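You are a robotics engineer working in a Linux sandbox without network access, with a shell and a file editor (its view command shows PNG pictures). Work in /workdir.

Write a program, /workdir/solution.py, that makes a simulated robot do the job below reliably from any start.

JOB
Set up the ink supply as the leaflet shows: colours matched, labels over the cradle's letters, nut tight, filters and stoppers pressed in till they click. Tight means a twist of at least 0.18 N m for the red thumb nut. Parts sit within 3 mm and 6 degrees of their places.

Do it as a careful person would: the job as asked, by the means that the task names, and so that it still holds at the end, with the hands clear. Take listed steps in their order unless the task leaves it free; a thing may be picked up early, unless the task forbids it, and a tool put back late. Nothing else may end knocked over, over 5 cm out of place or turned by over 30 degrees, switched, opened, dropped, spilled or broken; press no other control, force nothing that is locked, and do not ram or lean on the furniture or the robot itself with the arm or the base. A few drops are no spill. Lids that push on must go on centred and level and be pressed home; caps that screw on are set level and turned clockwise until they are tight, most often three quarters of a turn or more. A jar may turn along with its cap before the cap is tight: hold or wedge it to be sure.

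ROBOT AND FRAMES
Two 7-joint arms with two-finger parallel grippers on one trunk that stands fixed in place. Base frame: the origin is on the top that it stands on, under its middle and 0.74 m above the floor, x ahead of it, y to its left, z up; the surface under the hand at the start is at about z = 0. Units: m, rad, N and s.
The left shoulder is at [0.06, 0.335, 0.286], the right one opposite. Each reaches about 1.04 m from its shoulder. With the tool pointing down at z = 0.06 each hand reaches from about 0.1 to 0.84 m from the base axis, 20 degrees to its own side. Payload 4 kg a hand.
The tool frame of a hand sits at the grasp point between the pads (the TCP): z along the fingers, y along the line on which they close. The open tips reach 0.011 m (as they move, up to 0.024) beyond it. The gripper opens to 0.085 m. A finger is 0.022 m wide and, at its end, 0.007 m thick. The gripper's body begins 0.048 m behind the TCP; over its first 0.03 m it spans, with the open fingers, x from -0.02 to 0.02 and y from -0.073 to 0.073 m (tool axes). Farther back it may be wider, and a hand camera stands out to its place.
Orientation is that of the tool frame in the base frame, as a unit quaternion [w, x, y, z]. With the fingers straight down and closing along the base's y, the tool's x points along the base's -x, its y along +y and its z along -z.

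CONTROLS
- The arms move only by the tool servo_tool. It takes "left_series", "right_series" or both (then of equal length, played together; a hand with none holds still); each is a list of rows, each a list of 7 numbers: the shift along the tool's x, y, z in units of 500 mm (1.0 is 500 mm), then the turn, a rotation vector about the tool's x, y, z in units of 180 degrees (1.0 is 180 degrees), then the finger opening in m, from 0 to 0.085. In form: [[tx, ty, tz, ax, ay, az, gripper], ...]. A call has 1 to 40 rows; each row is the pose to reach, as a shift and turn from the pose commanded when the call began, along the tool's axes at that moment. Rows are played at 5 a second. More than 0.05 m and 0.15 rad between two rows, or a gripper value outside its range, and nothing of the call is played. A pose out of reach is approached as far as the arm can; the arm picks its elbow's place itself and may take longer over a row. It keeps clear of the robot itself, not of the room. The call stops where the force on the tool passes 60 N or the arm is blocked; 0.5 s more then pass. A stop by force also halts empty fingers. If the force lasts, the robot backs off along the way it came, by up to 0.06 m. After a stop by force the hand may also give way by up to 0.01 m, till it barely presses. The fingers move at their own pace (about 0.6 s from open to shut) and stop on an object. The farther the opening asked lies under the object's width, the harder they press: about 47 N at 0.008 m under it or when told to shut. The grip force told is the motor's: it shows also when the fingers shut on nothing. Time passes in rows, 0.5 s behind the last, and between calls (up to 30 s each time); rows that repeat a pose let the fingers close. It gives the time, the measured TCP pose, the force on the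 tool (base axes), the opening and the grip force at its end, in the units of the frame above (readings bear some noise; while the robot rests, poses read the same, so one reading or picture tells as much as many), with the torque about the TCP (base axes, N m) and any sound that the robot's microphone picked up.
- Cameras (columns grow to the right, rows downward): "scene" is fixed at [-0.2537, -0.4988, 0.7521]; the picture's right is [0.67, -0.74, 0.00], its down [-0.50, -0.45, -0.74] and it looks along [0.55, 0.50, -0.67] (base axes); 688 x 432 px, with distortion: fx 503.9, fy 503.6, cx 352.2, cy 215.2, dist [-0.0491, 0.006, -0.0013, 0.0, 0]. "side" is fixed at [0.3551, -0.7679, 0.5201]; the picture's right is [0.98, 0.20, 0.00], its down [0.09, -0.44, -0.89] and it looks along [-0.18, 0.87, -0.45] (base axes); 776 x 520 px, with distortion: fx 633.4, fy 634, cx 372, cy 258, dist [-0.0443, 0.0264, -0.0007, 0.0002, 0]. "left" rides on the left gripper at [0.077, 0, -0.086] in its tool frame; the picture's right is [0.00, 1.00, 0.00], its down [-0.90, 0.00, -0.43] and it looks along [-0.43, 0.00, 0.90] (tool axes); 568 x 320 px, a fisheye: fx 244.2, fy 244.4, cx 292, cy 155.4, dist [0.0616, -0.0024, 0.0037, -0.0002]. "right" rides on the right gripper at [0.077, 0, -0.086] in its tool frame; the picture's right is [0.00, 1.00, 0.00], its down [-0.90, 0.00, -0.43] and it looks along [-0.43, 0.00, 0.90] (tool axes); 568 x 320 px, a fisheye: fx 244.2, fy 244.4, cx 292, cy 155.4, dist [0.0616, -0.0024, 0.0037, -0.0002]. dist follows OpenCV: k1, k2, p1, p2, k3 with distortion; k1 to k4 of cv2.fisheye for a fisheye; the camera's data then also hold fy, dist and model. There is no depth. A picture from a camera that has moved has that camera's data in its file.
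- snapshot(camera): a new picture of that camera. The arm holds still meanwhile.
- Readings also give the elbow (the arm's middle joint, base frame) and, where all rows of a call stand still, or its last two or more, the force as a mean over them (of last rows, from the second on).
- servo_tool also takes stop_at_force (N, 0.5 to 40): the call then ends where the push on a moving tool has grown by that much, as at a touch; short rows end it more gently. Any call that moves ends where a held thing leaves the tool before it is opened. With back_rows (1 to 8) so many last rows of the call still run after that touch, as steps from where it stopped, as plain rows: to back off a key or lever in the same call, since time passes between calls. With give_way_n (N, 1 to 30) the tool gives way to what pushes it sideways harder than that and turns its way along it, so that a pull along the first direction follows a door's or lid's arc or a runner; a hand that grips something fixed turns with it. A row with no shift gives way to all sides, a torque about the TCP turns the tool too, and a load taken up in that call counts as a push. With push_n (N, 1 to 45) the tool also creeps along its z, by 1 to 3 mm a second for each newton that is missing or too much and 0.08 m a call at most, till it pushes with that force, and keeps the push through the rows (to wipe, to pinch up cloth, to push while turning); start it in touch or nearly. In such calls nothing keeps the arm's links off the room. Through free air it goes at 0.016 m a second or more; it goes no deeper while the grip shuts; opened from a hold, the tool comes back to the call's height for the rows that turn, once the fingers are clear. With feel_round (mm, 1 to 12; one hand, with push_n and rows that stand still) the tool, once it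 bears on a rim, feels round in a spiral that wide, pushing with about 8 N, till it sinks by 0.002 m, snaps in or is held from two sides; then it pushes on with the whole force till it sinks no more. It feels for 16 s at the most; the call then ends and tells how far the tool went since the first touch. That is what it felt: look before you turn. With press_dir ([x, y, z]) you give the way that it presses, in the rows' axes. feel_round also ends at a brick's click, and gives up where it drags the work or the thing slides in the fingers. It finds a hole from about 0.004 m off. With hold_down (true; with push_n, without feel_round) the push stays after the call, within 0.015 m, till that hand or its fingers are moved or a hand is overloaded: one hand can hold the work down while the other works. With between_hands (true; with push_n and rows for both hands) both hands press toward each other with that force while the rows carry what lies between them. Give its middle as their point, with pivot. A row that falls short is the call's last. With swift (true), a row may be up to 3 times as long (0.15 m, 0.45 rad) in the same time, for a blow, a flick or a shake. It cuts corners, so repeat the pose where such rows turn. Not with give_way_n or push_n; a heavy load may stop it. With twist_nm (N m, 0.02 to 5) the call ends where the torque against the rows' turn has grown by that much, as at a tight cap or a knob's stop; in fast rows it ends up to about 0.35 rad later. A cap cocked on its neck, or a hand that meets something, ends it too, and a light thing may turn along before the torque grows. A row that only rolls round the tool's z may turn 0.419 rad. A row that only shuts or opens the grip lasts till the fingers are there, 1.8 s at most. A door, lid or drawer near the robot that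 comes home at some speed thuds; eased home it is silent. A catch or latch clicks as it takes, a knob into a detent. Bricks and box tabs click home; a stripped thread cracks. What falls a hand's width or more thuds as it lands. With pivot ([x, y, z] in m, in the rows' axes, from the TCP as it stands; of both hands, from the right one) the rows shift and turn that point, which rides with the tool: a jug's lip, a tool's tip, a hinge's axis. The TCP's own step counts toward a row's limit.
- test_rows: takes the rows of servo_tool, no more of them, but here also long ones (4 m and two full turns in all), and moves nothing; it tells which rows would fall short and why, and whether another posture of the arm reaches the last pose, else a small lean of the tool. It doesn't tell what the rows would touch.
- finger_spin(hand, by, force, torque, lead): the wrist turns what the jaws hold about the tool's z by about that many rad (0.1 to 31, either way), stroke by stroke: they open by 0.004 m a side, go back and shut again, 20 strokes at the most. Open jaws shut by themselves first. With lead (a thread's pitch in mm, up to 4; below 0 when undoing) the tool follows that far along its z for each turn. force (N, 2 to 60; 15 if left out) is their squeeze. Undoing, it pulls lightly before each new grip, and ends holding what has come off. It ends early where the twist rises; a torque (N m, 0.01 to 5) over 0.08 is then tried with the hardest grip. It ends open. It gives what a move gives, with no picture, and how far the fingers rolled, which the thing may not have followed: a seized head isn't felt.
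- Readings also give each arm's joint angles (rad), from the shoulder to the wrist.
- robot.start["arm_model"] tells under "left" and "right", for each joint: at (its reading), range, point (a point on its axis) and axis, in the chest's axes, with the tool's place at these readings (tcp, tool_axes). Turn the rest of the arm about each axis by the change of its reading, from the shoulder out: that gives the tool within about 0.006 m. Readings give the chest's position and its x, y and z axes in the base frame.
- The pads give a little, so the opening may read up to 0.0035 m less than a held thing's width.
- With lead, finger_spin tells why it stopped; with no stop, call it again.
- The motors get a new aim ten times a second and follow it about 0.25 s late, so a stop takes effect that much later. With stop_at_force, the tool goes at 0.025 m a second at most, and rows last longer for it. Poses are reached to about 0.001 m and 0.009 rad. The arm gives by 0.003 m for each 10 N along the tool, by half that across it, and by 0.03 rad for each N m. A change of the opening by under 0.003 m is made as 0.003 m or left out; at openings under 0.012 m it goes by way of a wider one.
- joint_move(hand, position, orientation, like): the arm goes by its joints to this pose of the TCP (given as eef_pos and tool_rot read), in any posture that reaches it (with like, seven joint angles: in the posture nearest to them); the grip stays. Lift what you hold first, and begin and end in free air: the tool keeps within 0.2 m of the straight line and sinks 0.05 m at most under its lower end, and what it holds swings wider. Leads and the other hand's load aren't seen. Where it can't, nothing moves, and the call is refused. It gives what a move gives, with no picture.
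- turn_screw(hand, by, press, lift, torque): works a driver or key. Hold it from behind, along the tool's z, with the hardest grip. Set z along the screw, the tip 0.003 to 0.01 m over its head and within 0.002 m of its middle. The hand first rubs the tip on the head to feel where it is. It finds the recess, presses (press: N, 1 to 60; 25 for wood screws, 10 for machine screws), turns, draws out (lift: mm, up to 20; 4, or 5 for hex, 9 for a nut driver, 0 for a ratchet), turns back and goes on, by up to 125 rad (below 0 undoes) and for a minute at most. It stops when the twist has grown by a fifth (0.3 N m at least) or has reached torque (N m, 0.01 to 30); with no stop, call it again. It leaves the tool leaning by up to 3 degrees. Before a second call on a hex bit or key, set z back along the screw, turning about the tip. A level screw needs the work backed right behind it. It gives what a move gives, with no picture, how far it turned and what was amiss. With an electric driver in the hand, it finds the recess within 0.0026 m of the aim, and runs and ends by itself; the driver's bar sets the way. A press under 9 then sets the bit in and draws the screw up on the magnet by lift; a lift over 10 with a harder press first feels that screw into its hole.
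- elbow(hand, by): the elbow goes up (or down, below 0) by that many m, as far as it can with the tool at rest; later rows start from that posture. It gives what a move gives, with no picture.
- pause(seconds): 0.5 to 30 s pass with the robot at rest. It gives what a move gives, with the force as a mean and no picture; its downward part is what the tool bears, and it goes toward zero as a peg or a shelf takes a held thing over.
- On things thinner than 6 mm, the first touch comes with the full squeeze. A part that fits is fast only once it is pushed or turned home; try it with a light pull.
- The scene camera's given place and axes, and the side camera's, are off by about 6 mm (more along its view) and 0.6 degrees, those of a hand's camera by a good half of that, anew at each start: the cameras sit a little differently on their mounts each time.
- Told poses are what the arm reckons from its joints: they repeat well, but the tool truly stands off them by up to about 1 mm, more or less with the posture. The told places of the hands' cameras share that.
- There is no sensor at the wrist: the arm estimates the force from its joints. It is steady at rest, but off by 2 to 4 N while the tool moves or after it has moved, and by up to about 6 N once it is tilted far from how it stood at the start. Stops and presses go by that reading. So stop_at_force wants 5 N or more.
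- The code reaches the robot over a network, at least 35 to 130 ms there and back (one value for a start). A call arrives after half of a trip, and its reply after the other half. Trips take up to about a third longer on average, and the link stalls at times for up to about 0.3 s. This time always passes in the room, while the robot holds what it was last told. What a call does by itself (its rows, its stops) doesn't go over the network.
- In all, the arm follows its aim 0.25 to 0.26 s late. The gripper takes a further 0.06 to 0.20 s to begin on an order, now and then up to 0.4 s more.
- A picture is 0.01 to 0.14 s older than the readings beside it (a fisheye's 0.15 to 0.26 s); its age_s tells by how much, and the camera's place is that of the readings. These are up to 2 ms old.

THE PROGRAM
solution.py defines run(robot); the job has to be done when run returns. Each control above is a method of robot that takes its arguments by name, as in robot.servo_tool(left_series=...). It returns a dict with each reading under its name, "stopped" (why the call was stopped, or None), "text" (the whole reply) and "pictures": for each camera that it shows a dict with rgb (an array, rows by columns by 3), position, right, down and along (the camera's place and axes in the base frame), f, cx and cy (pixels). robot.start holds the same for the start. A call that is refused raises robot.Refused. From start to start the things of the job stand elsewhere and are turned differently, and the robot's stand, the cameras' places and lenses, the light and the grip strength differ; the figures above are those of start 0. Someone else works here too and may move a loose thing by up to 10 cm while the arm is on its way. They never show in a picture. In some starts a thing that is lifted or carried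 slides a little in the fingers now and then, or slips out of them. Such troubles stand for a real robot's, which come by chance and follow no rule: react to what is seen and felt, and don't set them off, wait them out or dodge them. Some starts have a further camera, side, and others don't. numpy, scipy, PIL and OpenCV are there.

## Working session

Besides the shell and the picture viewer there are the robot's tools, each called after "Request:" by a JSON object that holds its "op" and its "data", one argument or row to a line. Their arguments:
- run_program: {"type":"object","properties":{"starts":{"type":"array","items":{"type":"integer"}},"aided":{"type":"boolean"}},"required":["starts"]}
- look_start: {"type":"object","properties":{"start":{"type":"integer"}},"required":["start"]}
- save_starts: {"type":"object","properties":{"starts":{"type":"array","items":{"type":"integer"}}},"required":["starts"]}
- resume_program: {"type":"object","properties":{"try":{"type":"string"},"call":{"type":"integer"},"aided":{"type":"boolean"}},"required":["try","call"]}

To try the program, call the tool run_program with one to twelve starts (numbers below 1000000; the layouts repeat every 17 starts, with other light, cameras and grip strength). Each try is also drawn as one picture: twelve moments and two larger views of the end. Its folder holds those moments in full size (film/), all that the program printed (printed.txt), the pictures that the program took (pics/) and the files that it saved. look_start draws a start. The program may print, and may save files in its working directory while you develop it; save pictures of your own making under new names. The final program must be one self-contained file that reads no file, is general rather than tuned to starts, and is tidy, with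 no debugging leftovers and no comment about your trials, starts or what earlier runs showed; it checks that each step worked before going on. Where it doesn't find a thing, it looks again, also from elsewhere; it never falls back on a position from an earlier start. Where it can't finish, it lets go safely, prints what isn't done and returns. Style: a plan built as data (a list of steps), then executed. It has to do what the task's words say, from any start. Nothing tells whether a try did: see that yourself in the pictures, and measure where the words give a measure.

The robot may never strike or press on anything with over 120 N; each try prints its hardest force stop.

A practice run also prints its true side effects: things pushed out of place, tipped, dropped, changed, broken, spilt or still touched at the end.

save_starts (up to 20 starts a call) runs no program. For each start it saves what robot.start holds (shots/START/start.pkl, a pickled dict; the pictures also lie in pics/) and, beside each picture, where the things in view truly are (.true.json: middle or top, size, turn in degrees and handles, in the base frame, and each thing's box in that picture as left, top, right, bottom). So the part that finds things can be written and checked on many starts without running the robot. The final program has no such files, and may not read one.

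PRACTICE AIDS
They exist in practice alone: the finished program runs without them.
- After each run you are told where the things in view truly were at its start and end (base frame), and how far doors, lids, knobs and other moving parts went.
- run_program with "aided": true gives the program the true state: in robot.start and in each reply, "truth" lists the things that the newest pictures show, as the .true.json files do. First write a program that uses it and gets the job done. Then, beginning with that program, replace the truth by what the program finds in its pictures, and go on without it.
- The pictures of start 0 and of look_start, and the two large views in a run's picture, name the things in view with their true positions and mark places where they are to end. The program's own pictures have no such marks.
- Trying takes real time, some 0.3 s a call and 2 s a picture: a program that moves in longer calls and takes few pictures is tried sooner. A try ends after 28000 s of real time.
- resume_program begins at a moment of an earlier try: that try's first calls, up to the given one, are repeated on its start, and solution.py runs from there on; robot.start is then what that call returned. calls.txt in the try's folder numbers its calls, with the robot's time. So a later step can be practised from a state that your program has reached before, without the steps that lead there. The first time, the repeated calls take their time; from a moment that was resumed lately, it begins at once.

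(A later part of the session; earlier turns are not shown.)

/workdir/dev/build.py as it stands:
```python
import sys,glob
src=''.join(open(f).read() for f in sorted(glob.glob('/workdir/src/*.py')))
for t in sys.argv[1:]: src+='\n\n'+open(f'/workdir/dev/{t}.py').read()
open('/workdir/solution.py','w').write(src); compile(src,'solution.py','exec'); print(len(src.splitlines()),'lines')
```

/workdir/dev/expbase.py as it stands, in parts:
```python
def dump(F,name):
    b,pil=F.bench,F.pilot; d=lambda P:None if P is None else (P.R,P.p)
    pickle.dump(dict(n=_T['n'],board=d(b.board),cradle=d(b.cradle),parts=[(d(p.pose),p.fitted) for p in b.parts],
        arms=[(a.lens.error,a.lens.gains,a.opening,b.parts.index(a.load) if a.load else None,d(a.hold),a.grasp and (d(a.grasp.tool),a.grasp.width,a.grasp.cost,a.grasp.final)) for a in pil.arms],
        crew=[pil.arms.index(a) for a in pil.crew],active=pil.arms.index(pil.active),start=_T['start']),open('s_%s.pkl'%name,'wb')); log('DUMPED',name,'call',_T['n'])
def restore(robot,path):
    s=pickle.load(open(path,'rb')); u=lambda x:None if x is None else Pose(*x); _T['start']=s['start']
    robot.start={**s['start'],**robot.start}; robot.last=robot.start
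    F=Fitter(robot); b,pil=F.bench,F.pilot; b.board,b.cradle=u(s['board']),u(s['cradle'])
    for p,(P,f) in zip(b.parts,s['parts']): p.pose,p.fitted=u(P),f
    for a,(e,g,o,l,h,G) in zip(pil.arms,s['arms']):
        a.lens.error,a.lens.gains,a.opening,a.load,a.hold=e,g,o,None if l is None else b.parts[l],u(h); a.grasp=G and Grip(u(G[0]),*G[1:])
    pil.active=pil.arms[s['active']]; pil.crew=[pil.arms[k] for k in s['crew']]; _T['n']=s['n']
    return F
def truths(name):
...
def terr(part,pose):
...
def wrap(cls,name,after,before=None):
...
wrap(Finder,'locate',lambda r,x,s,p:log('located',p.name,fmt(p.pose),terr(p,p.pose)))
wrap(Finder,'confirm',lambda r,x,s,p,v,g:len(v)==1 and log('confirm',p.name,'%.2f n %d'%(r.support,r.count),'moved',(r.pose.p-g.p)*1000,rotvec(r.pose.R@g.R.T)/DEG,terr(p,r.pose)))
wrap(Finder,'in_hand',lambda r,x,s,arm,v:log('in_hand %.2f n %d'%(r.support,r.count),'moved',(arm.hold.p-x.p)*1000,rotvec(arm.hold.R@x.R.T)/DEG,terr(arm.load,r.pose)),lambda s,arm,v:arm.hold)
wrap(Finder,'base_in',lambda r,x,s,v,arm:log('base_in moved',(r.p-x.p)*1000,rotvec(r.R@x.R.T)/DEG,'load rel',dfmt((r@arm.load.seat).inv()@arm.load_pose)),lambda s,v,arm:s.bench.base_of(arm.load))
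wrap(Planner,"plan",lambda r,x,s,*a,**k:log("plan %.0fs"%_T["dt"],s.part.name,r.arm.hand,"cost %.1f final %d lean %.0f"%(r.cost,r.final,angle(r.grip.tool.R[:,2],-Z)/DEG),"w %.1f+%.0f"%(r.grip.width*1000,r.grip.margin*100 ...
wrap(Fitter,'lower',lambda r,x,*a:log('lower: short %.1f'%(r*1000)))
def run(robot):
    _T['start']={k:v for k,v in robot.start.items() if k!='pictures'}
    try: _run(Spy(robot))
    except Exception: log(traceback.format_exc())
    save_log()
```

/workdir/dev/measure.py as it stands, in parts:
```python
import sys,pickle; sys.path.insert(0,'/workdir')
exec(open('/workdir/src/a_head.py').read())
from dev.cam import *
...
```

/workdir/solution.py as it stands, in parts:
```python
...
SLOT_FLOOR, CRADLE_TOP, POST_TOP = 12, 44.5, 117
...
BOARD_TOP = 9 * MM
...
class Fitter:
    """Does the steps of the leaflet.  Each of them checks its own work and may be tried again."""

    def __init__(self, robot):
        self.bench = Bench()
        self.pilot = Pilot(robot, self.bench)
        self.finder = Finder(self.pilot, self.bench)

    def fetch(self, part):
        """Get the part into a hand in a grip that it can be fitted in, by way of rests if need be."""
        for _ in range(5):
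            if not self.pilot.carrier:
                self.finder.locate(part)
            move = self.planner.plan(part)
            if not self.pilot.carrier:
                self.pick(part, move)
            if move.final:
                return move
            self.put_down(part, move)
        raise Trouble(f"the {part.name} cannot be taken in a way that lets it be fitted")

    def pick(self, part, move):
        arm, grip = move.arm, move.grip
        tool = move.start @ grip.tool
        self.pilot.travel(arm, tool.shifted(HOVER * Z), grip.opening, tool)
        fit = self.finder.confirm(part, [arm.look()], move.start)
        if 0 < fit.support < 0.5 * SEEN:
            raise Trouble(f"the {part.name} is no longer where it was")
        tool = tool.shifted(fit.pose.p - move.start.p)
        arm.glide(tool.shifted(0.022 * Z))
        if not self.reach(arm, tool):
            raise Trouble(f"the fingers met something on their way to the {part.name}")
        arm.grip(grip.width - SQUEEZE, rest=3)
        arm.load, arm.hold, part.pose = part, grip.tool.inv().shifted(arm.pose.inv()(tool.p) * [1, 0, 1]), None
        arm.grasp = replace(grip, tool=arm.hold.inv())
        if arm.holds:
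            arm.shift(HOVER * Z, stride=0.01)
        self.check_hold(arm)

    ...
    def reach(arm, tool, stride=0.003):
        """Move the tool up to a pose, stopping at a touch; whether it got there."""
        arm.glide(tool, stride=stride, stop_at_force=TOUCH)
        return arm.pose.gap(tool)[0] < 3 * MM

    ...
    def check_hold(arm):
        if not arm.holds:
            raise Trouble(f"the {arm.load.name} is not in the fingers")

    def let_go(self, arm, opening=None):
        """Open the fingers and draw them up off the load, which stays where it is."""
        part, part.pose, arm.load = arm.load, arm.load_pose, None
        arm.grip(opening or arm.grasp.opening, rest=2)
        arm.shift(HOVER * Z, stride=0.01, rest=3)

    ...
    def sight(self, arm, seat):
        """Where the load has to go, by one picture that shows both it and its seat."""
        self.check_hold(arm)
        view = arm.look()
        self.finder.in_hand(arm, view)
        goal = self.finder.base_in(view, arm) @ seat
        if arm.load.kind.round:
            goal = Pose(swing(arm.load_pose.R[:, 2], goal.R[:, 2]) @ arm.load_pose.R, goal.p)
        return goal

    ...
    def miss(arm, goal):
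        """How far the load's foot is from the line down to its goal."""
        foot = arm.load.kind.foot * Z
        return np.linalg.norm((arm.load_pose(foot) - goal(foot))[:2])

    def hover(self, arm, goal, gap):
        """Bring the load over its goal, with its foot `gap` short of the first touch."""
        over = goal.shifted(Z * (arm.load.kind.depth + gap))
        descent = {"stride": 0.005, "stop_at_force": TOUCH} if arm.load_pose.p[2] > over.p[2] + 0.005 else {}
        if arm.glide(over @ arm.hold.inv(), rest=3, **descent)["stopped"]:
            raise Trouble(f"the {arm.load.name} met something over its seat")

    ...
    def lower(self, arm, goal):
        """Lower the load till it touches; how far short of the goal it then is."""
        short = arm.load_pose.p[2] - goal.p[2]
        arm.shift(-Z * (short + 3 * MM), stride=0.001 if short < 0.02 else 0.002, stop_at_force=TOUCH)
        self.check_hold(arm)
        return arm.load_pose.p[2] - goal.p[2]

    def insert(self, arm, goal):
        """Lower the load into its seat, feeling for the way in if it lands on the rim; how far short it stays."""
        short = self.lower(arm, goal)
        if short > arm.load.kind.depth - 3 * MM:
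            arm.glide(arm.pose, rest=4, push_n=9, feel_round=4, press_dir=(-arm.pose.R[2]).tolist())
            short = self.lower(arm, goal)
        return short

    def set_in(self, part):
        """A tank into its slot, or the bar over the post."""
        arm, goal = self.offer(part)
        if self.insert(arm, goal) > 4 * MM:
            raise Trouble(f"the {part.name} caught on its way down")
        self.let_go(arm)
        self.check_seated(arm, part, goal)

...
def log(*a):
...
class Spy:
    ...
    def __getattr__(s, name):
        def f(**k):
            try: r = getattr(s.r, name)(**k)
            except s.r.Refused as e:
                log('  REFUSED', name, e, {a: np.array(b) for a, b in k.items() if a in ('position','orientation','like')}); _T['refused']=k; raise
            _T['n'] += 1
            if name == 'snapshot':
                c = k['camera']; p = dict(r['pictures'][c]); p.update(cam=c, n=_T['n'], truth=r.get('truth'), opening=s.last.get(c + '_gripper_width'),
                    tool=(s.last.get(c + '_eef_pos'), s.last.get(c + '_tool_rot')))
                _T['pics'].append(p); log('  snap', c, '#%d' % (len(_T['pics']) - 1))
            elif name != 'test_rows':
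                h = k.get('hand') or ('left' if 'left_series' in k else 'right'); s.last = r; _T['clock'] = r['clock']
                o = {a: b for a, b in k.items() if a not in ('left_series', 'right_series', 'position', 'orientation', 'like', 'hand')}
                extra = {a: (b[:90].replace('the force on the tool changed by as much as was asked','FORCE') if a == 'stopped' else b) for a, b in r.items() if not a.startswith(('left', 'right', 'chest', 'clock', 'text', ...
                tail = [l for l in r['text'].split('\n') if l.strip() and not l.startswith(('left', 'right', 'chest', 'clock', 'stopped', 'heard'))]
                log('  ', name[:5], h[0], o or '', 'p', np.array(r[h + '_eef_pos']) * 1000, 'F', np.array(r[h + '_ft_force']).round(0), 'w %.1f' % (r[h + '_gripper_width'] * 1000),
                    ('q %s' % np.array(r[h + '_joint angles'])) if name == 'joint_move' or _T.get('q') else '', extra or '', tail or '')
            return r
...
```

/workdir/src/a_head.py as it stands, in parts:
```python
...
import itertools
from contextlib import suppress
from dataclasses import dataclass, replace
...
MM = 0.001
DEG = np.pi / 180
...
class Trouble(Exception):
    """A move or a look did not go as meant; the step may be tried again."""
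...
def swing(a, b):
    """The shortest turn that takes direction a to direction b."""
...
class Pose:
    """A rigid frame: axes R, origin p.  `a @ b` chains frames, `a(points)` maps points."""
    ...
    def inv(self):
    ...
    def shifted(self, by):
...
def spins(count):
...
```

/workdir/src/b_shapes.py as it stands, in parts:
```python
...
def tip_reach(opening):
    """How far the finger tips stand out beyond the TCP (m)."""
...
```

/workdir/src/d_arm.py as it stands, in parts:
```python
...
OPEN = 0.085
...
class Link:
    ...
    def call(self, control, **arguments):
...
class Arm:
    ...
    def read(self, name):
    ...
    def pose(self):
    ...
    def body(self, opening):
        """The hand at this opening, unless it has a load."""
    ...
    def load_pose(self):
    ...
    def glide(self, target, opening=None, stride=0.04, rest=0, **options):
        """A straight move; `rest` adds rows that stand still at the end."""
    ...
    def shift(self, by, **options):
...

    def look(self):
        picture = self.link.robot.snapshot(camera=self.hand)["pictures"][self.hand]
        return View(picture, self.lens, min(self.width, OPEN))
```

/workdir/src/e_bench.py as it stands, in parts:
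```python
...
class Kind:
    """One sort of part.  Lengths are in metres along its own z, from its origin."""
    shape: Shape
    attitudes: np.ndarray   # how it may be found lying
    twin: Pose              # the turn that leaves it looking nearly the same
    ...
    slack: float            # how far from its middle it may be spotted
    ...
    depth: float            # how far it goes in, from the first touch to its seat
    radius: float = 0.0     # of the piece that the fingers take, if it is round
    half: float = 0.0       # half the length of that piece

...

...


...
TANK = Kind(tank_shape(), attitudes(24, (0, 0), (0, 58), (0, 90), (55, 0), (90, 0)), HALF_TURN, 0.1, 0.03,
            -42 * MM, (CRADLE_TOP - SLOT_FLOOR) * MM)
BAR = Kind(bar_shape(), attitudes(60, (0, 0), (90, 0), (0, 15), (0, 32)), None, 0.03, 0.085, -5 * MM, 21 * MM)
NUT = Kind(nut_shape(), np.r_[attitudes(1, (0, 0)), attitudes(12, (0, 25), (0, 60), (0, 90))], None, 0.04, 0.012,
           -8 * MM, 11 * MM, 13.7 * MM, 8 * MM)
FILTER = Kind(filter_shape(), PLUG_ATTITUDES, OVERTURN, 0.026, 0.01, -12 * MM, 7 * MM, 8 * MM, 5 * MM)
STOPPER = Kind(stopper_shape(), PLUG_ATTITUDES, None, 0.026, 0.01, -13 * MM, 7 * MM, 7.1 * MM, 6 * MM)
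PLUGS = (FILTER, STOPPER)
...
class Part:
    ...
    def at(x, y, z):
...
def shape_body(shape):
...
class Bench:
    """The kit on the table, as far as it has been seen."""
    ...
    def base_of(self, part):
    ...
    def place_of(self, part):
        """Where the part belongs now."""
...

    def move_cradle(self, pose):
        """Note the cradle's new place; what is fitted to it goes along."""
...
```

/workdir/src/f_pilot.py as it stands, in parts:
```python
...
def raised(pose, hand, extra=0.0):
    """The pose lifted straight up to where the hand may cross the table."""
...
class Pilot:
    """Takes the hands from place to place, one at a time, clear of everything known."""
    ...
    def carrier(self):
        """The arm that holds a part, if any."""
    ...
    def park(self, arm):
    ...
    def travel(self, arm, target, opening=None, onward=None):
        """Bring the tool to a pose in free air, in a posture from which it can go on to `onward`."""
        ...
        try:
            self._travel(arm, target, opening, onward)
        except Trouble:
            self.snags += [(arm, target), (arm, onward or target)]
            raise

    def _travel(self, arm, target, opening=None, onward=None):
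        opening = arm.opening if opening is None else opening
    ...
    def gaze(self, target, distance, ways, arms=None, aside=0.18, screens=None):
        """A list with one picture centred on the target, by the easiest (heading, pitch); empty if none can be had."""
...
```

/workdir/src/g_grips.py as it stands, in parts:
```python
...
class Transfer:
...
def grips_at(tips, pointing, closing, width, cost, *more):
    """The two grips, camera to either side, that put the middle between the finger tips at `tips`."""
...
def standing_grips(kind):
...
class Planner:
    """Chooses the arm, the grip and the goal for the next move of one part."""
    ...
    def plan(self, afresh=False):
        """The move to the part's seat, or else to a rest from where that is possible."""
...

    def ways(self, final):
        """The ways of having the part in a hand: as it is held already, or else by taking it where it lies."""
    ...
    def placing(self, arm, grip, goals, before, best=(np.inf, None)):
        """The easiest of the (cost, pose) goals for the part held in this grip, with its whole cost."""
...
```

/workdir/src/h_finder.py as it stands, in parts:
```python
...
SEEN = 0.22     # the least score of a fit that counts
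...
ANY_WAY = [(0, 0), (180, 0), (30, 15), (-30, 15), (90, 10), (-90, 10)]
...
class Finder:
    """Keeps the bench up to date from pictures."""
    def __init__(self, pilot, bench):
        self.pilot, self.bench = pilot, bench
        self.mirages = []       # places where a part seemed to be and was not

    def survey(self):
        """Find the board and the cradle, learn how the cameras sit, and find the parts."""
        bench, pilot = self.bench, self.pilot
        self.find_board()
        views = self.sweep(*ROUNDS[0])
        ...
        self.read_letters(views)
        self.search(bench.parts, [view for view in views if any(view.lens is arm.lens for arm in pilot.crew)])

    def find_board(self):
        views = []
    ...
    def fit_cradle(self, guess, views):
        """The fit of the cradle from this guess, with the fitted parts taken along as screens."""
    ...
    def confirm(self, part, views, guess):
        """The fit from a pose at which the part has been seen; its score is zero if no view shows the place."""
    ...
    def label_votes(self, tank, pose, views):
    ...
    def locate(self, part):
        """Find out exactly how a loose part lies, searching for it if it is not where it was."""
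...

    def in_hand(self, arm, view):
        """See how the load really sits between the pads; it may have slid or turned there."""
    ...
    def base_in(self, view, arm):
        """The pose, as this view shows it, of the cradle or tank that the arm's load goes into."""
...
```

```bash
cd /workdir && cat > src/i_fitter.py <<'E'


# ---------------------------------------------------------------- handling the parts

HOVER = 0.04        # the hand takes its last look from this far over a grip
SQUEEZE = 0.008     # the fingers are sent this far under a part's width
TOUCH = 7           # newtons that count as a touch
HARDEST = 48        # newtons beyond which a plug is not pressed further
TIGHT = 0.35        # the twist, in N m, to which the nut is driven
PATIENCE = 9        # how often the work on one part may go wrong


class Fitter:
    """Does the steps of the leaflet.  Each of them checks its own work and may be tried again."""

    def __init__(self, robot):
        self.bench = Bench()
        self.pilot = Pilot(robot, self.bench)
        self.finder = Finder(self.pilot, self.bench)
        self.setbacks = Counter()

    def carry_out(self, step):
        """Fit the step's parts, putting off those that give trouble, and look them over; whether all went well."""
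        parts = [part for part in self.bench.parts if part.kind in step.kinds]
        while True:
            todo = [self.pilot.carrier.load] if self.pilot.carrier else [part for part in parts if not part.fitted]
            part = min(todo, key=self.setbacks.__getitem__, default=None)
            if self.setbacks[part] > PATIENCE:
                return False
            try:
                self.finder.survey()
                if part:
                    step.action(self, part)
                    part.pose, part.fitted = self.bench.place_of(part), True
                elif missed := self.finder.inspect(parts):
                    self.setbacks.update(missed)
                else:
                    return True
            except Trouble as trouble:
                print(f"{step.text}: {trouble}")
                self.setbacks[part] += 1
                self.recover()

    def recover(self):
        """Take stock of what the working hand holds, and lift it clear of whatever it was at."""
        arm = self.pilot.active
        with suppress(Trouble):
            arm.grip(arm.opening, rest=3)
            if arm.load and arm.width - arm.opening < 2.5 * MM:
                arm.load = None
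            elif arm.load and not arm.holds:
                arm.grasp = replace(arm.grasp, width=arm.width, final=False)
            arm.glide(raised(arm.pose, arm.body(arm.opening)), stride=0.01)

    def stand_down(self):
        """Put down what is still held, and take both hands away from the work."""
        for _ in range(2):
            with suppress(Trouble):
                if arm := self.pilot.carrier:
                    self.put_down(Planner(self.pilot, self.bench, arm.load).plan(afresh=True))
        with suppress(Trouble):
            if arm := self.pilot.carrier:
                arm.shift(-Z * arm.pose.p[2], stride=0.008, stop_at_force=TOUCH)
                self.let_go(arm)
        for arm in self.pilot.arms:
            with suppress(Trouble):
                self.pilot.park(arm)

    # ------------------------------------------------------------ the three ways of fitting a part

    def set_down(self, part):
        """A tank into its slot, or the bar over the post."""
        self.set_in(part)
        if self.pilot.carrier:
            self.let_go(self.pilot.carrier)

    def screw_on(self, nut):
        """The nut onto the post, and round till it is tight on the bar."""
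        short = self.set_in(nut)
        if not self.pilot.carrier:
            self.take(nut, Planner(self.pilot, self.bench, nut).in_place(standing_grips(NUT)[0]))
        arm, tight = self.pilot.carrier, False
        home = arm.pose.p[2] - short
        try:
            while not tight and arm.pose.p[2] > home - 6 * MM:
                before = arm.pose.p[2]
                tight = "torque" in (arm.spin(31, TIGHT)["stopped"] or "")
                if not tight and before - arm.pose.p[2] < 0.3 * MM:
                    break
            cocked = tight and arm.pose.p[2] - home > 4 * MM
            if cocked:
                arm.spin(-4, 2 * TIGHT)
        finally:
            self.let_go(arm)
        if cocked or not tight:
            raise Trouble("the nut did not run down tight on the bar")

    def plug_in(self, plug):
        """A filter or a stopper into its port, pressed till it clicks: in the grip, or else with the finger tips."""
        short, arm = self.set_in(plug), self.pilot.carrier
        clicked = arm is not None and short < 2 * MM and self.press(arm)
        if arm:
            self.let_go(arm)
        if not clicked and not self.prod(plug):
            raise Trouble(f"the {plug.name} did not click")

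    # ------------------------------------------------------------ fetching

    def set_in(self, part):
        """Bring the part into its seat, unless it is there, and keep hold of it; how far short of home it then is."""
        doubtful = self.setbacks[part] % 3 == 2
        for _ in range(5):
            if not self.pilot.carrier:
                self.finder.locate(part)
            seated = not self.pilot.carrier and self.bench.sits(part, part.kind.proud)
            if seated and not doubtful:
                return part.pose.p[2] - self.bench.place_of(part).p[2]
            move = Planner(self.pilot, self.bench, part).plan(doubtful and bool(seated or self.pilot.carrier))
            if not self.pilot.carrier:
                self.take(part, move)
                self.lift(move.arm, seated)
            if move.final:
                return self.insert(move.arm, self.offer(move))
            self.put_down(move)
            doubtful = False
        raise Trouble(f"the {part.name} cannot be taken in a way that lets it be fitted")

    def take(self, part, move):
        """Shut the fingers on the part, after a last look that it is still there."""
        arm, grip = move.arm, move.grip
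        tool = move.start @ grip.tool
        self.pilot.travel(arm, tool.shifted(HOVER * Z), grip.opening, tool)
        fit = self.finder.confirm(part, [arm.look()], move.start)
        with self.pilot.noting_snag(arm, tool):
            if 0 < fit.support < 0.5 * SEEN:
                raise Trouble(f"the {part.name} is no longer where it was")
            tool = tool.shifted(fit.pose.p - move.start.p)
            arm.glide(tool.shifted(0.022 * Z))
            arm.glide(tool, stride=0.003, stop_at_force=TOUCH)
            if arm.pose.gap(tool)[0] > 3 * MM:
                raise Trouble(f"the fingers met something on their way to the {part.name}")
            arm.grip(grip.width - grip.give - SQUEEZE, rest=3)
            arm.load, arm.hold = part, grip.tool.inv().shifted(arm.pose.inv()(tool.p) * [1, 0, 1])
            arm.grasp = replace(grip, tool=arm.hold.inv())
            if not arm.holds:
                self.let_go(arm)
                raise Trouble(f"the fingers did not close rightly on the {part.name}")
        part.pose = None

    def lift(self, arm, gently):
        """Raise the load off what it rests on; out of its own seat only `gently`, since it may be fast there."""
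        start = arm.pose
        stopped = arm.shift(HOVER * Z, stride=0.004, stop_at_force=8 if gently else 25)["stopped"]
        self.check_hold(arm)
        if stopped:
            arm.glide(start, stride=0.003, stop_at_force=TOUCH)
            part = self.let_go(arm)
            part.fitted = gently
            raise Trouble(f"the {part.name} holds fast")

    @staticmethod
    def check_hold(arm):
        if not arm.holds:
            raise Trouble(f"the {arm.load.name} is not in the fingers")

    @staticmethod
    def let_go(arm):
        """Open the fingers and draw them up off the load, which stays where it is."""
        part, arm.load.pose, arm.load = arm.load, arm.load_pose, None
        arm.grip(arm.grasp.opening, rest=2)
        arm.shift(HOVER * Z, stride=0.01)
        return part

    def put_down(self, move):
        arm = move.arm
        tool = move.goal @ arm.hold.inv()
        self.pilot.travel(arm, tool.shifted(HOVER * Z), None, tool)
        self.check_hold(arm)
        arm.glide(tool.shifted(-1 * MM * Z), stride=0.003, stop_at_force=TOUCH)
        self.check_hold(arm)
        self.let_go(arm)

    # ------------------------------------------------------------ aiming, lowering and pressing

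    def offer(self, move):
        """Hold the load just over its seat; returns the seat as the hand's camera sees it."""
        arm, part = move.arm, move.arm.load
        seat, tool = self.bench.base_of(part).inv() @ move.goal, move.goal @ arm.hold.inv()
        gap = max(POST_TOP * MM + BOARD_TOP - (move.goal.p[2] + part.kind.foot + part.kind.depth), 0) + 0.012
        self.pilot.travel(arm, tool.shifted(Z * (part.kind.depth + gap)), None, tool)
        goal = self.sight(arm, seat)
        if self.miss(arm, goal) > 2 * MM:
            self.hover(arm, goal, gap)
        for _ in range(3):
            self.hover(arm, goal, 4 * MM)
            goal = self.sight(arm, seat)
            if self.miss(arm, goal) < 1.5 * MM:
                break
        for gap in (3, 2, 1.5, 2, 1.5):
            self.hover(arm, goal, gap * MM)
            if gap < 3 and self.miss(arm, goal) < 0.4 * MM:
                break
        return goal

    def sight(self, arm, seat):
        """Where the load has to go, by one picture that shows both it and its seat."""
        self.check_hold(arm)
        view = arm.look()
        self.finder.in_hand(arm, view)
        goal = self.finder.base_in(view, arm) @ seat
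        if arm.load.kind.round:
            goal = Pose(swing(arm.load_pose.R[:, 2], goal.R[:, 2]) @ arm.load_pose.R, goal.p)
        return goal

    @staticmethod
    def miss(arm, goal):
        """How far the load's foot is from the line down to its goal."""
        foot = arm.load.kind.foot * Z
        return np.linalg.norm((arm.load_pose(foot) - goal(foot))[:2])

    @staticmethod
    def hover(arm, goal, gap):
        """Bring the load over its goal, with its foot `gap` short of the first touch."""
        over = goal.shifted(Z * (arm.load.kind.depth + gap))
        descent = {"stride": 0.005, "stop_at_force": TOUCH} if arm.load_pose.p[2] > over.p[2] + 0.005 else {}
        if stopped := arm.glide(over @ arm.hold.inv(), rest=3, **descent)["stopped"]:
            raise Trouble(f"the {arm.load.name} did not get over its seat ({stopped})")

    def lower(self, arm, goal):
        """Lower the load till it touches; how far short of the goal it then is."""
        short = arm.load_pose.p[2] - goal.p[2]
        reply = arm.shift(-Z * (short + 9 * MM), stride=0.001 if short < 0.02 else 0.002, stop_at_force=TOUCH)
        self.check_hold(arm)
        short = arm.load_pose.p[2] - goal.p[2]
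        if not reply["stopped"] or short < -4 * MM:
            raise Trouble(f"the {arm.load.name} met no seat")
        return short

    def insert(self, arm, goal):
        """Lower the load into its seat, feeling for the way in if it lands on the rim; how far short it stays."""
        with self.pilot.noting_snag(arm, goal @ arm.hold.inv()):
            short = self.lower(arm, goal)
            if short > arm.load.kind.proud:
                arm.glide(arm.pose, rest=4, push_n=9, feel_round=4, press_dir=(-arm.pose.R[2]).tolist())
                short = self.lower(arm, goal)
            if short > arm.load.kind.proud:
                raise Trouble(f"the {arm.load.name} caught on its way in")
        return short

    @staticmethod
    def press(arm):
        """Push straight down, harder and harder, till there is a click; whether there was one."""
        clicked, pushes = False, 0
        while not clicked and pushes < 12 and arm.read("ft_force")[2] < HARDEST:
            reply = arm.shift(-2.5 * MM * Z, rest=2)
            clicked, pushes = any(word in (reply.get("heard") or "") for word in ("snap", "click")), pushes + 1
            if reply["stopped"]:
                return clicked
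        while arm.read("ft_force")[2] > TOUCH and pushes:
            arm.shift(2.5 * MM * Z, rest=1)
            pushes -= 1
        return clicked

    def prod(self, plug):
        """Press on a plug that stands in its port with the tips of the shut fingers; whether it clicked."""
        top = shape_body(plug.kind.shape).points[:, 2].max()
        grip = grips_at((top + 5 * MM) * Z, -Z, Y, 0.0, 0.0, False, 0.0)[0]
        move = Planner(self.pilot, self.bench, plug).in_place(grip)
        arm, tool = move.arm, move.start @ grip.tool
        self.pilot.travel(arm, tool.shifted(0.015 * Z), 0.0, tool)
        arm.glide(tool.shifted(-0.014 * Z), stride=0.001, stop_at_force=TOUCH)
        short = arm.pose.p[2] - tool.p[2] + 5 * MM
        clicked = -3.5 * MM < short < plug.kind.proud and self.press(arm)
        arm.shift(HOVER * Z, stride=0.01)
        return clicked


# ---------------------------------------------------------------- the plan

@dataclass
class Step:
    text: str
    kinds: tuple            # the parts that have to be in their places after it
    action: Callable        # fits one of them


PLAN = [
    Step("stand the tanks in their slots, labels over the letters", (TANK,), Fitter.set_down),
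    Step("lay the clamp bar over the post", (BAR,), Fitter.set_down),
    Step("tighten the thumb nut", (NUT,), Fitter.screw_on),
    Step("press the air filters into the narrow ports", (FILTER,), Fitter.plug_in),
    Step("press each stopper into the wide port of its colour", (FILTER, STOPPER), Fitter.plug_in),
]


def run(robot):
    fitter = Fitter(robot)
    undone = list(itertools.dropwhile(fitter.carry_out, PLAN))
    fitter.stand_down()
    for step in undone:
        print(f"Not done: {step.text}.")
    missing = [part.name for part in fitter.bench.parts if not part.fitted]
    print(f"Not in place: {', '.join(missing)}." if missing else "All parts of the ink supply are fitted.")
E
python3 - <<'E'
def sub(p,*pairs):
    p='/workdir/src/'+p; s=open(p).read()
    for a,b in zip(pairs[::2],pairs[1::2]):
        assert s.count(a)==1,(p,a,s.count(a)); s=s.replace(a,b)
    open(p,'w').write(s)
sub('a_head.py',"from contextlib import suppress","from collections import Counter\nfrom collections.abc import Callable\nfrom contextlib import contextmanager, suppress")
sub('d_arm.py','''    def look(self):''','''    def spin(self, by, torque):
        """Turn a nut of 1 mm pitch, stroke by stroke; the fingers end open."""
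        reply = self.link.call("finger_spin", hand=self.hand, by=by, torque=torque, lead=float(np.sign(by)))
        self.opening = min(self.width, OPEN)
        return reply

    def look(self):''')
sub('e_bench.py','''    radius: float = 0.0 ''','''    proud: float            # how far short of its seat it may stop once it has found the way in
    radius: float = 0.0 ''',"SLOT_FLOOR) * MM)","SLOT_FLOOR) * MM, 4 * MM)","21 * MM)","20 * MM, 4 * MM)","11 * MM, 13.7","10 * MM, 8.2 * MM, 13.7","7 * MM, 8 * MM","7 * MM, 4.5 * MM, 8 * MM","7 * MM, 7.1","7 * MM, 4.5 * MM, 7.1",
'''    def move_cradle''','''    def sits(self, part, proud):
        """Whether the part is seen in its seat, the right way round and at most so far short of home."""
        off = self.place_of(part).inv() @ part.pose
        axes = np.diag(off.R) if part.kind in (TANK, STOPPER) else np.abs(np.diag(off.R))
        straight = axes[2] > np.cos(0.22) if part.kind.round else axes.min() > np.cos(0.25 if part.kind is BAR else 0.1)
        return straight and np.linalg.norm(off.p[:2]) < 3.5 * MM and -4 * MM < off.p[2] < proud

    def move_cradle''')
sub('f_pilot.py','''        try:
            self._travel(arm, target, opening, onward)
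        except Trouble:
            self.snags += [(arm, target), (arm, onward or target)]
            raise
''','''        with self.noting_snag(arm, onward or target):
            self._travel(arm, target, opening, onward)

    @contextmanager
    def noting_snag(self, arm, pose):
        """Make the pose less welcome from now on if the work there goes wrong, other than by a dropped load."""
        try:
            yield
        except Trouble:
            self.snags += [(arm, pose)] * (arm.holds or not arm.load)
            raise
''')
sub('g_grips.py','''    def ways(self, final):''','''    def in_place(self, grip):
        """How to get at the part with this grip where it sits in its seat."""
        frames = [(0, self.seat.shifted(Z * (self.part.pose.p[2] - self.seat.p[2])) @ spin) for spin in spins(12)]
        moves = []
        for arm in self.pilot.crew:
            cost, frame = self.placing(arm, grip, frames, arm.joints)
            moves.append(Transfer(cost + 0.8 * (arm is not self.pilot.active), arm, frame, grip))
        best = min(moves, key=lambda move: move.cost)
        if best.start is None:
            raise Trouble(f"the {self.part.name} cannot be got at")
        return best

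    def ways(self, final):''')
sub('h_finder.py','''        self.mirages = [] ''','''        self.surveyed = False
        self.mirages = [] ''','''learn how the cameras sit, and find the parts."""
        bench, pilot = self.bench, self.pilot
''','''learn how the cameras sit, and find the parts; once."""
        bench, pilot = self.bench, self.pilot
        if self.surveyed:
            return
        pilot.crew = list(pilot.arms)
''','''for arm in pilot.crew)])
''','''for arm in pilot.crew)])
        self.surveyed = True
''','''    def in_hand(''','''    def view_cradle(self):
        """Pictures of the cradle from its two long sides and from above."""
        cradle, views = self.bench.cradle, []
        for side, pitches in ((90, (40, 25)), (-90, (40, 25)), (0, (0, 12))):
            ways = [(cradle.yaw / DEG + side + aside, pitch) for aside in (0, 30, -30, 60, -60) for pitch in pitches]
            views += self.pilot.gaze(cradle((0, 0, 0.085)), 0.21, ways if side else ANY_WAY)
        return views

    def inspect(self, parts):
        """Look the fitted parts over, the doubtful ones from close by; returns those that are not in their seats."""
        bench, views = self.bench, self.view_cradle()
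        bench.move_cradle(self.fit_cradle(bench.cradle, views).pose)
        for part in parts:
            backward = part.kind is TANK and self.label_votes(part, part.pose, views) < 0
            if backward or self.confirm(part, views, part.pose).support < SEEN:
                part.fitted = False
                self.locate(part)
                if bench.sits(part, 3 * MM):
                    part.pose, part.fitted = bench.place_of(part), True
        return [part for part in parts if not part.fitted]

    def in_hand(''')
E
cat > dev/full.py <<'E'
def _after_action(r,x,s,part): log('FITTED',part.name,terr(part,s.bench.place_of(part))); _T['dump']=part
for _st in PLAN:
    def _mk(f):
        def g(s,part):
            f(s,part); log('FITTED',part.name); part.pose,part.fitted=s.bench.place_of(part),True; dump(s,'p%d'%s.bench.parts.index(part))
        return g
    _st.action=_mk(_st.action)
wrap(Fitter,'recover',lambda r,x,s:dump(s,'r%d'%_T['n']))
wrap(Fitter,'press',lambda r,x,arm:log('press:',r))
wrap(Finder,'survey',lambda r,x,s:x or dump(_T['F'],'survey'),lambda s:s.surveyed)
wrap(Finder,'inspect',lambda r,x,s,p:(log('inspect: missed',[q.name for q in r]),_T.update(insp=0)),lambda s,p:_T.update(insp=1))
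wrap(Finder,'fit_cradle',lambda r,x,s,g,v:_T.get('insp') and log('fit_cradle %.2f'%r.support,(r.pose.p-g.p)*1000))
wrap(Finder,'label_votes',lambda r,x,s,t,p,v:_T.get('insp') and log('label %.1f'%r))
_init=Fitter.__init__
def _init2(s,robot): _init(s,robot); _T['F']=s
Fitter.__init__=_init2
def print(*a): log('TROUBLE' if ': the' in a[0] or ': no' in a[0] or 'refused' in a[0] else 'SAYS',a[0].split(': ',1)[-1] if not a[0].startswith('Not') else a[0]); builtins.print(*a)
_refine=refine
def refine(shape,*a,**k):
    f=_refine(shape,*a,**k); _T['fits']=_T.get('fits',[])[-3:]+[f]; return f
def _run(robot): _real_run(robot)
E
python3 - <<'E'
p='/workdir/dev/expbase.py'; s=open(p).read()
s=s.replace("def run(robot):","_real_run=run\ndef run(robot):")
s=s.replace("len(v)==1 and log('confirm'","(len(v)==1 or _T.get('insp')) and log('confirm'")
s=s.replace("log('base_in moved'","log('base_in',['%.2f/%d'%(f.support,f.count) for f in _T['fits'][-1-(arm.load.base is not None):]],'moved'")
s=s.replace("a.grasp.cost,a.grasp.final)","a.grasp.cost,a.grasp.final,a.grasp.margin,a.grasp.give)")
s=s.replace("_T['n']=s['n']\n","_T['n']=s['n']; F.finder.surveyed=True\n")
open(p,'w').write(s)
E
python3 dev/build.py trace expbase full dbg; python3 -m pyflakes solution.py 2>/dev/null | head
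```

```text
2210 linesTraceback (most recent call last):
  File "<stdin>", line 14, in <module>
  File "<stdin>", line 4, in sub
AssertionError: ('/workdir/src/e_bench.py', '7 * MM, 8 * MM', 2)
```

```bash
cd /workdir && cat > dev/sub.py <<'E'
def sub(p,*pairs):
    p=('/workdir/src/' if '/' not in p else '/workdir/')+p; s=open(p).read()
    for a,b in zip(pairs[::2],pairs[1::2]):
        assert s.count(a)==1,(p,a,s.count(a)); s=s.replace(a,b)
    open(p,'w').write(s)
E
python3 - <<'E'
from dev.sub import sub
sub('e_bench.py','''    radius: float = 0.0 ''','''    proud: float            # how far short of its seat it may stop once it has found the way in
    radius: float = 0.0 ''',"SLOT_FLOOR) * MM)","SLOT_FLOOR) * MM, 4 * MM)","21 * MM)","20 * MM, 4 * MM)","11 * MM, 13.7","10 * MM, 8.2 * MM, 13.7"," 7 * MM, 8 * MM"," 7 * MM, 4.5 * MM, 8 * MM","7 * MM, 7.1","7 * MM, 4.5 * MM, 7.1",
'''    def move_cradle''','''    def sits(self, part, proud):
        """Whether the part is seen in its seat, the right way round and at most so far short of home."""
        off = self.place_of(part).inv() @ part.pose
        axes = np.diag(off.R) if part.kind in (TANK, STOPPER) else np.abs(np.diag(off.R))
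        straight = axes[2] > np.cos(0.22) if part.kind.round else axes.min() > np.cos(0.25 if part.kind is BAR else 0.1)
        return straight and np.linalg.norm(off.p[:2]) < 3.5 * MM and -4 * MM < off.p[2] < proud

    def move_cradle''')
sub('f_pilot.py','''        try:
            self._travel(arm, target, opening, onward)
        except Trouble:
            self.snags += [(arm, target), (arm, onward or target)]
            raise
''','''        with self.noting_snag(arm, onward or target):
            self._travel(arm, target, opening, onward)

    @contextmanager
    def noting_snag(self, arm, pose):
        """Make the pose less welcome from now on if the work there goes wrong, other than by a dropped load."""
        try:
            yield
        except Trouble:
            self.snags += [(arm, pose)] * (arm.holds or not arm.load)
            raise
''')
sub('g_grips.py','''    def ways(self, final):''','''    def in_place(self, grip):
        """How to get at the part with this grip where it sits in its seat."""
        frames = [(0, self.seat.shifted(Z * (self.part.pose.p[2] - self.seat.p[2])) @ spin) for spin in spins(12)]
        moves = []
        for arm in self.pilot.crew:
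            cost, frame = self.placing(arm, grip, frames, arm.joints)
            moves.append(Transfer(cost + 0.8 * (arm is not self.pilot.active), arm, frame, grip))
        best = min(moves, key=lambda move: move.cost)
        if best.start is None:
            raise Trouble(f"the {self.part.name} cannot be got at")
        return best

    def ways(self, final):''')
sub('h_finder.py','''        self.mirages = [] ''','''        self.surveyed = False
        self.mirages = [] ''','''learn how the cameras sit, and find the parts."""
        bench, pilot = self.bench, self.pilot
''','''learn how the cameras sit, and find the parts; once."""
        bench, pilot = self.bench, self.pilot
        if self.surveyed:
            return
        pilot.crew = list(pilot.arms)
''','''for arm in pilot.crew)])
''','''for arm in pilot.crew)])
        self.surveyed = True
''','''    def in_hand(''','''    def view_cradle(self):
        """Pictures of the cradle from its two long sides and from above."""
        cradle, views = self.bench.cradle, []
        for side, pitches in ((90, (40, 25)), (-90, (40, 25)), (0, (0, 12))):
            ways = [(cradle.yaw / DEG + side + aside, pitch) for aside in (0, 30, -30, 60, -60) for pitch in pitches]
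            views += self.pilot.gaze(cradle((0, 0, 0.085)), 0.21, ways if side else ANY_WAY)
        return views

    def inspect(self, parts):
        """Look the fitted parts over, the doubtful ones from close by; returns those that are not in their seats."""
        bench, views = self.bench, self.view_cradle()
        bench.move_cradle(self.fit_cradle(bench.cradle, views).pose)
        for part in parts:
            backward = part.kind is TANK and self.label_votes(part, part.pose, views) < 0
            if backward or self.confirm(part, views, part.pose).support < SEEN:
                part.fitted = False
                self.locate(part)
                if bench.sits(part, 3 * MM):
                    part.pose, part.fitted = bench.place_of(part), True
        return [part for part in parts if not part.fitted]

    def in_hand(''')
sub('i_fitter.py','''            part = self.let_go(arm)
            part.fitted = gently
''','''            part = self.let_go(arm)
            part.fitted = bool(gently)
''')
E
python3 dev/build.py trace expbase full dbg; python3 -m pyflakes solution.py 2>&1 | head -5; grep -n "def prod" -A14 src/i_fitter.py | head -3
```

```text
2262 lines
python3.13: No module named pyflakes
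264:    def prod(self, plug):
265-        """Press on a plug that stands in its port with the tips of the shut fingers; whether it clicked."""
266-        top = shape_body(plug.kind.shape).points[:, 2].max()
```

```bash
cd /workdir && python3 - <<'E'
from dev.sub import sub
sub('i_fitter.py','''        arm.glide(tool.shifted(-0.014 * Z), stride=0.001, stop_at_force=TOUCH)
        short = arm.pose.p[2] - tool.p[2] + 5 * MM
''','''        home = self.bench.place_of(plug).p[2] + top + tip_reach(0)
        arm.shift(Z * (home - 9 * MM - arm.pose.p[2]), stride=0.001, stop_at_force=TOUCH)
        short = arm.pose.p[2] - home
''')
E
cat > dev/res.py <<'E'
def resumed(path,before=None):
    def go(robot):
        F=restore(robot,path)
        if before: before(F)
        undone=list(itertools.dropwhile(F.carry_out,[s for s in PLAN if any(not p.fitted for p in F.bench.parts if p.kind in s.kinds)])); F.stand_down(); log('UNDONE',[s.text for s in undone])
    return go
E
cat > dev/exp10.py <<'E'
_p0=Fitter.press; _cnt=[0]
def _p1(arm):
    if arm.load and arm.load.name in ('filter of the cyan tank','cyan stopper'): return False
    return _p0(arm)
Fitter.press=staticmethod(_p1)
_run=resumed('/workdir/runs/023_start20/s_over6.pkl')
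E
python3 dev/build.py trace expbase full dbg res exp10
```

```text
2279 lines
```

Request:
{"op": "resume_program", "data": {
  "try": "023_start20",
  "call": 349,
  "aided": true
}}

```text
start 20: the program ran to its end; ended at 4496 s after 1313 calls; force stops 0; side effects: none; picture: runs/025_start20/film.png
truly, at the start (base frame, m): ink tank cradle middle [0.449, -0.117, 0.068], turned 80.0 degrees; cyan ink tank middle [0.401, 0.155, 0.057], turned 85.0 degrees; magenta ink tank middle [0.31, 0.071, 0.057], turned 136.0 degrees; yellow ink tank middle [0.448, 0.042, 0.057], turned -132.0 degrees; black ink tank middle [0.31, 0.005, 0.057], turned 81.0 degrees; clamp bar middle [0.475, -0.36, 0.023], turned -90.0 degrees; cyan stopper middle [0.201, -0.336, 0.007], turned 27.0 degrees; air filter middle [0.319, -0.128, 0.017], turned 162.0 degrees; magenta stopper middle [0.285, -0.486, 0.007], turned 29.0 degrees; air filter middle [0.437, -0.3, 0.017], turned 96.0 degrees; yellow stopper middle [0.242, -0.428, 0.016], turned 142.0 degrees; air filter middle [0.378, -0.367, 0.017], turned -52.0 degrees; black stopper middle [0.224, -0.505, 0.007], turned -120.0 degrees; air filter middle [0.384, -0.432, 0.017], turned 171.0 degrees; red thumb nut middle [0.355, -0.174, 0.017], turned 46.0 degrees; ink supply leaflet middle [0.634, -0.157, 0.133], turned -91.0 degrees
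truly, at the end (base frame, m): ink tank cradle middle [0.452, -0.12, 0.068], turned 80.0 degrees; cyan ink tank middle [0.44, -0.191, 0.069], turned 80.0 degrees; magenta ink tank middle [0.447, -0.154, 0.069], turned 80.0 degrees; yellow ink tank middle [0.457, -0.086, 0.069], turned 80.0 degrees; black ink tank middle [0.464, -0.049, 0.069], turned 80.0 degrees; clamp bar middle [0.452, -0.119, 0.111], turned -99.0 degrees; cyan stopper middle [0.201, -0.336, 0.007], turned 27.0 degrees; air filter middle [0.442, -0.083, 0.122], turned 178.0 degrees; magenta stopper middle [0.285, -0.486, 0.007], turned 29.0 degrees; air filter middle [0.425, -0.188, 0.121], turned -90.0 degrees; yellow stopper middle [0.243, -0.428, 0.016], turned 60.0 degrees; air filter middle [0.448, -0.046, 0.122], turned 134.0 degrees; black stopper middle [0.224, -0.505, 0.007], turned -120.0 degrees; air filter middle [0.431, -0.152, 0.123], turned -180.0 degrees; red thumb nut middle [0.452, -0.12, 0.124], turned 91.0 degrees; yellow t-shirt middle [0.321, -0.781, 0.038], its own corners (two of the hem, then the upper outer ends) [[0.225, -0.813, 0.007], [0.317, -0.816, 0.005], [0.39, -0.853, 0.008], [0.287, -0.686, 0.005]], the middle of its top edge [0.416, -0.741, 0.015], 23% lying open
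press the air filters into the narrow ports: the filter of the yellow tank did not click
press the air filters into the narrow ports: the filter of the magenta tank did not click
press the air filters into the narrow ports: the filter of the yellow tank did not click
press the air filters into the narrow ports: the filter of the magenta tank is not to be found
press the air filters into the narrow ports: the filter of the yellow tank holds fast
press the air filters into the narrow ports: the filter of the magenta tank is not to be found
press the air filters into the narrow ports: the filter of the magenta tank is not to be found
press the air filters into the narrow ports: the filter of the magenta tank is not to be found
press the air filters into the narrow ports: the filter of the magenta tank is not to be found
press the air filters into the narrow ports: the filter of the magenta tank is not to be found
press the air filters into the narrow ports: the filter of the magenta tank is not to be found
press the air filters into the narrow ports: the filter of the magenta tank is not to be found
press the air filters into the narrow ports: the filter of the magenta tank is not to be found
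```

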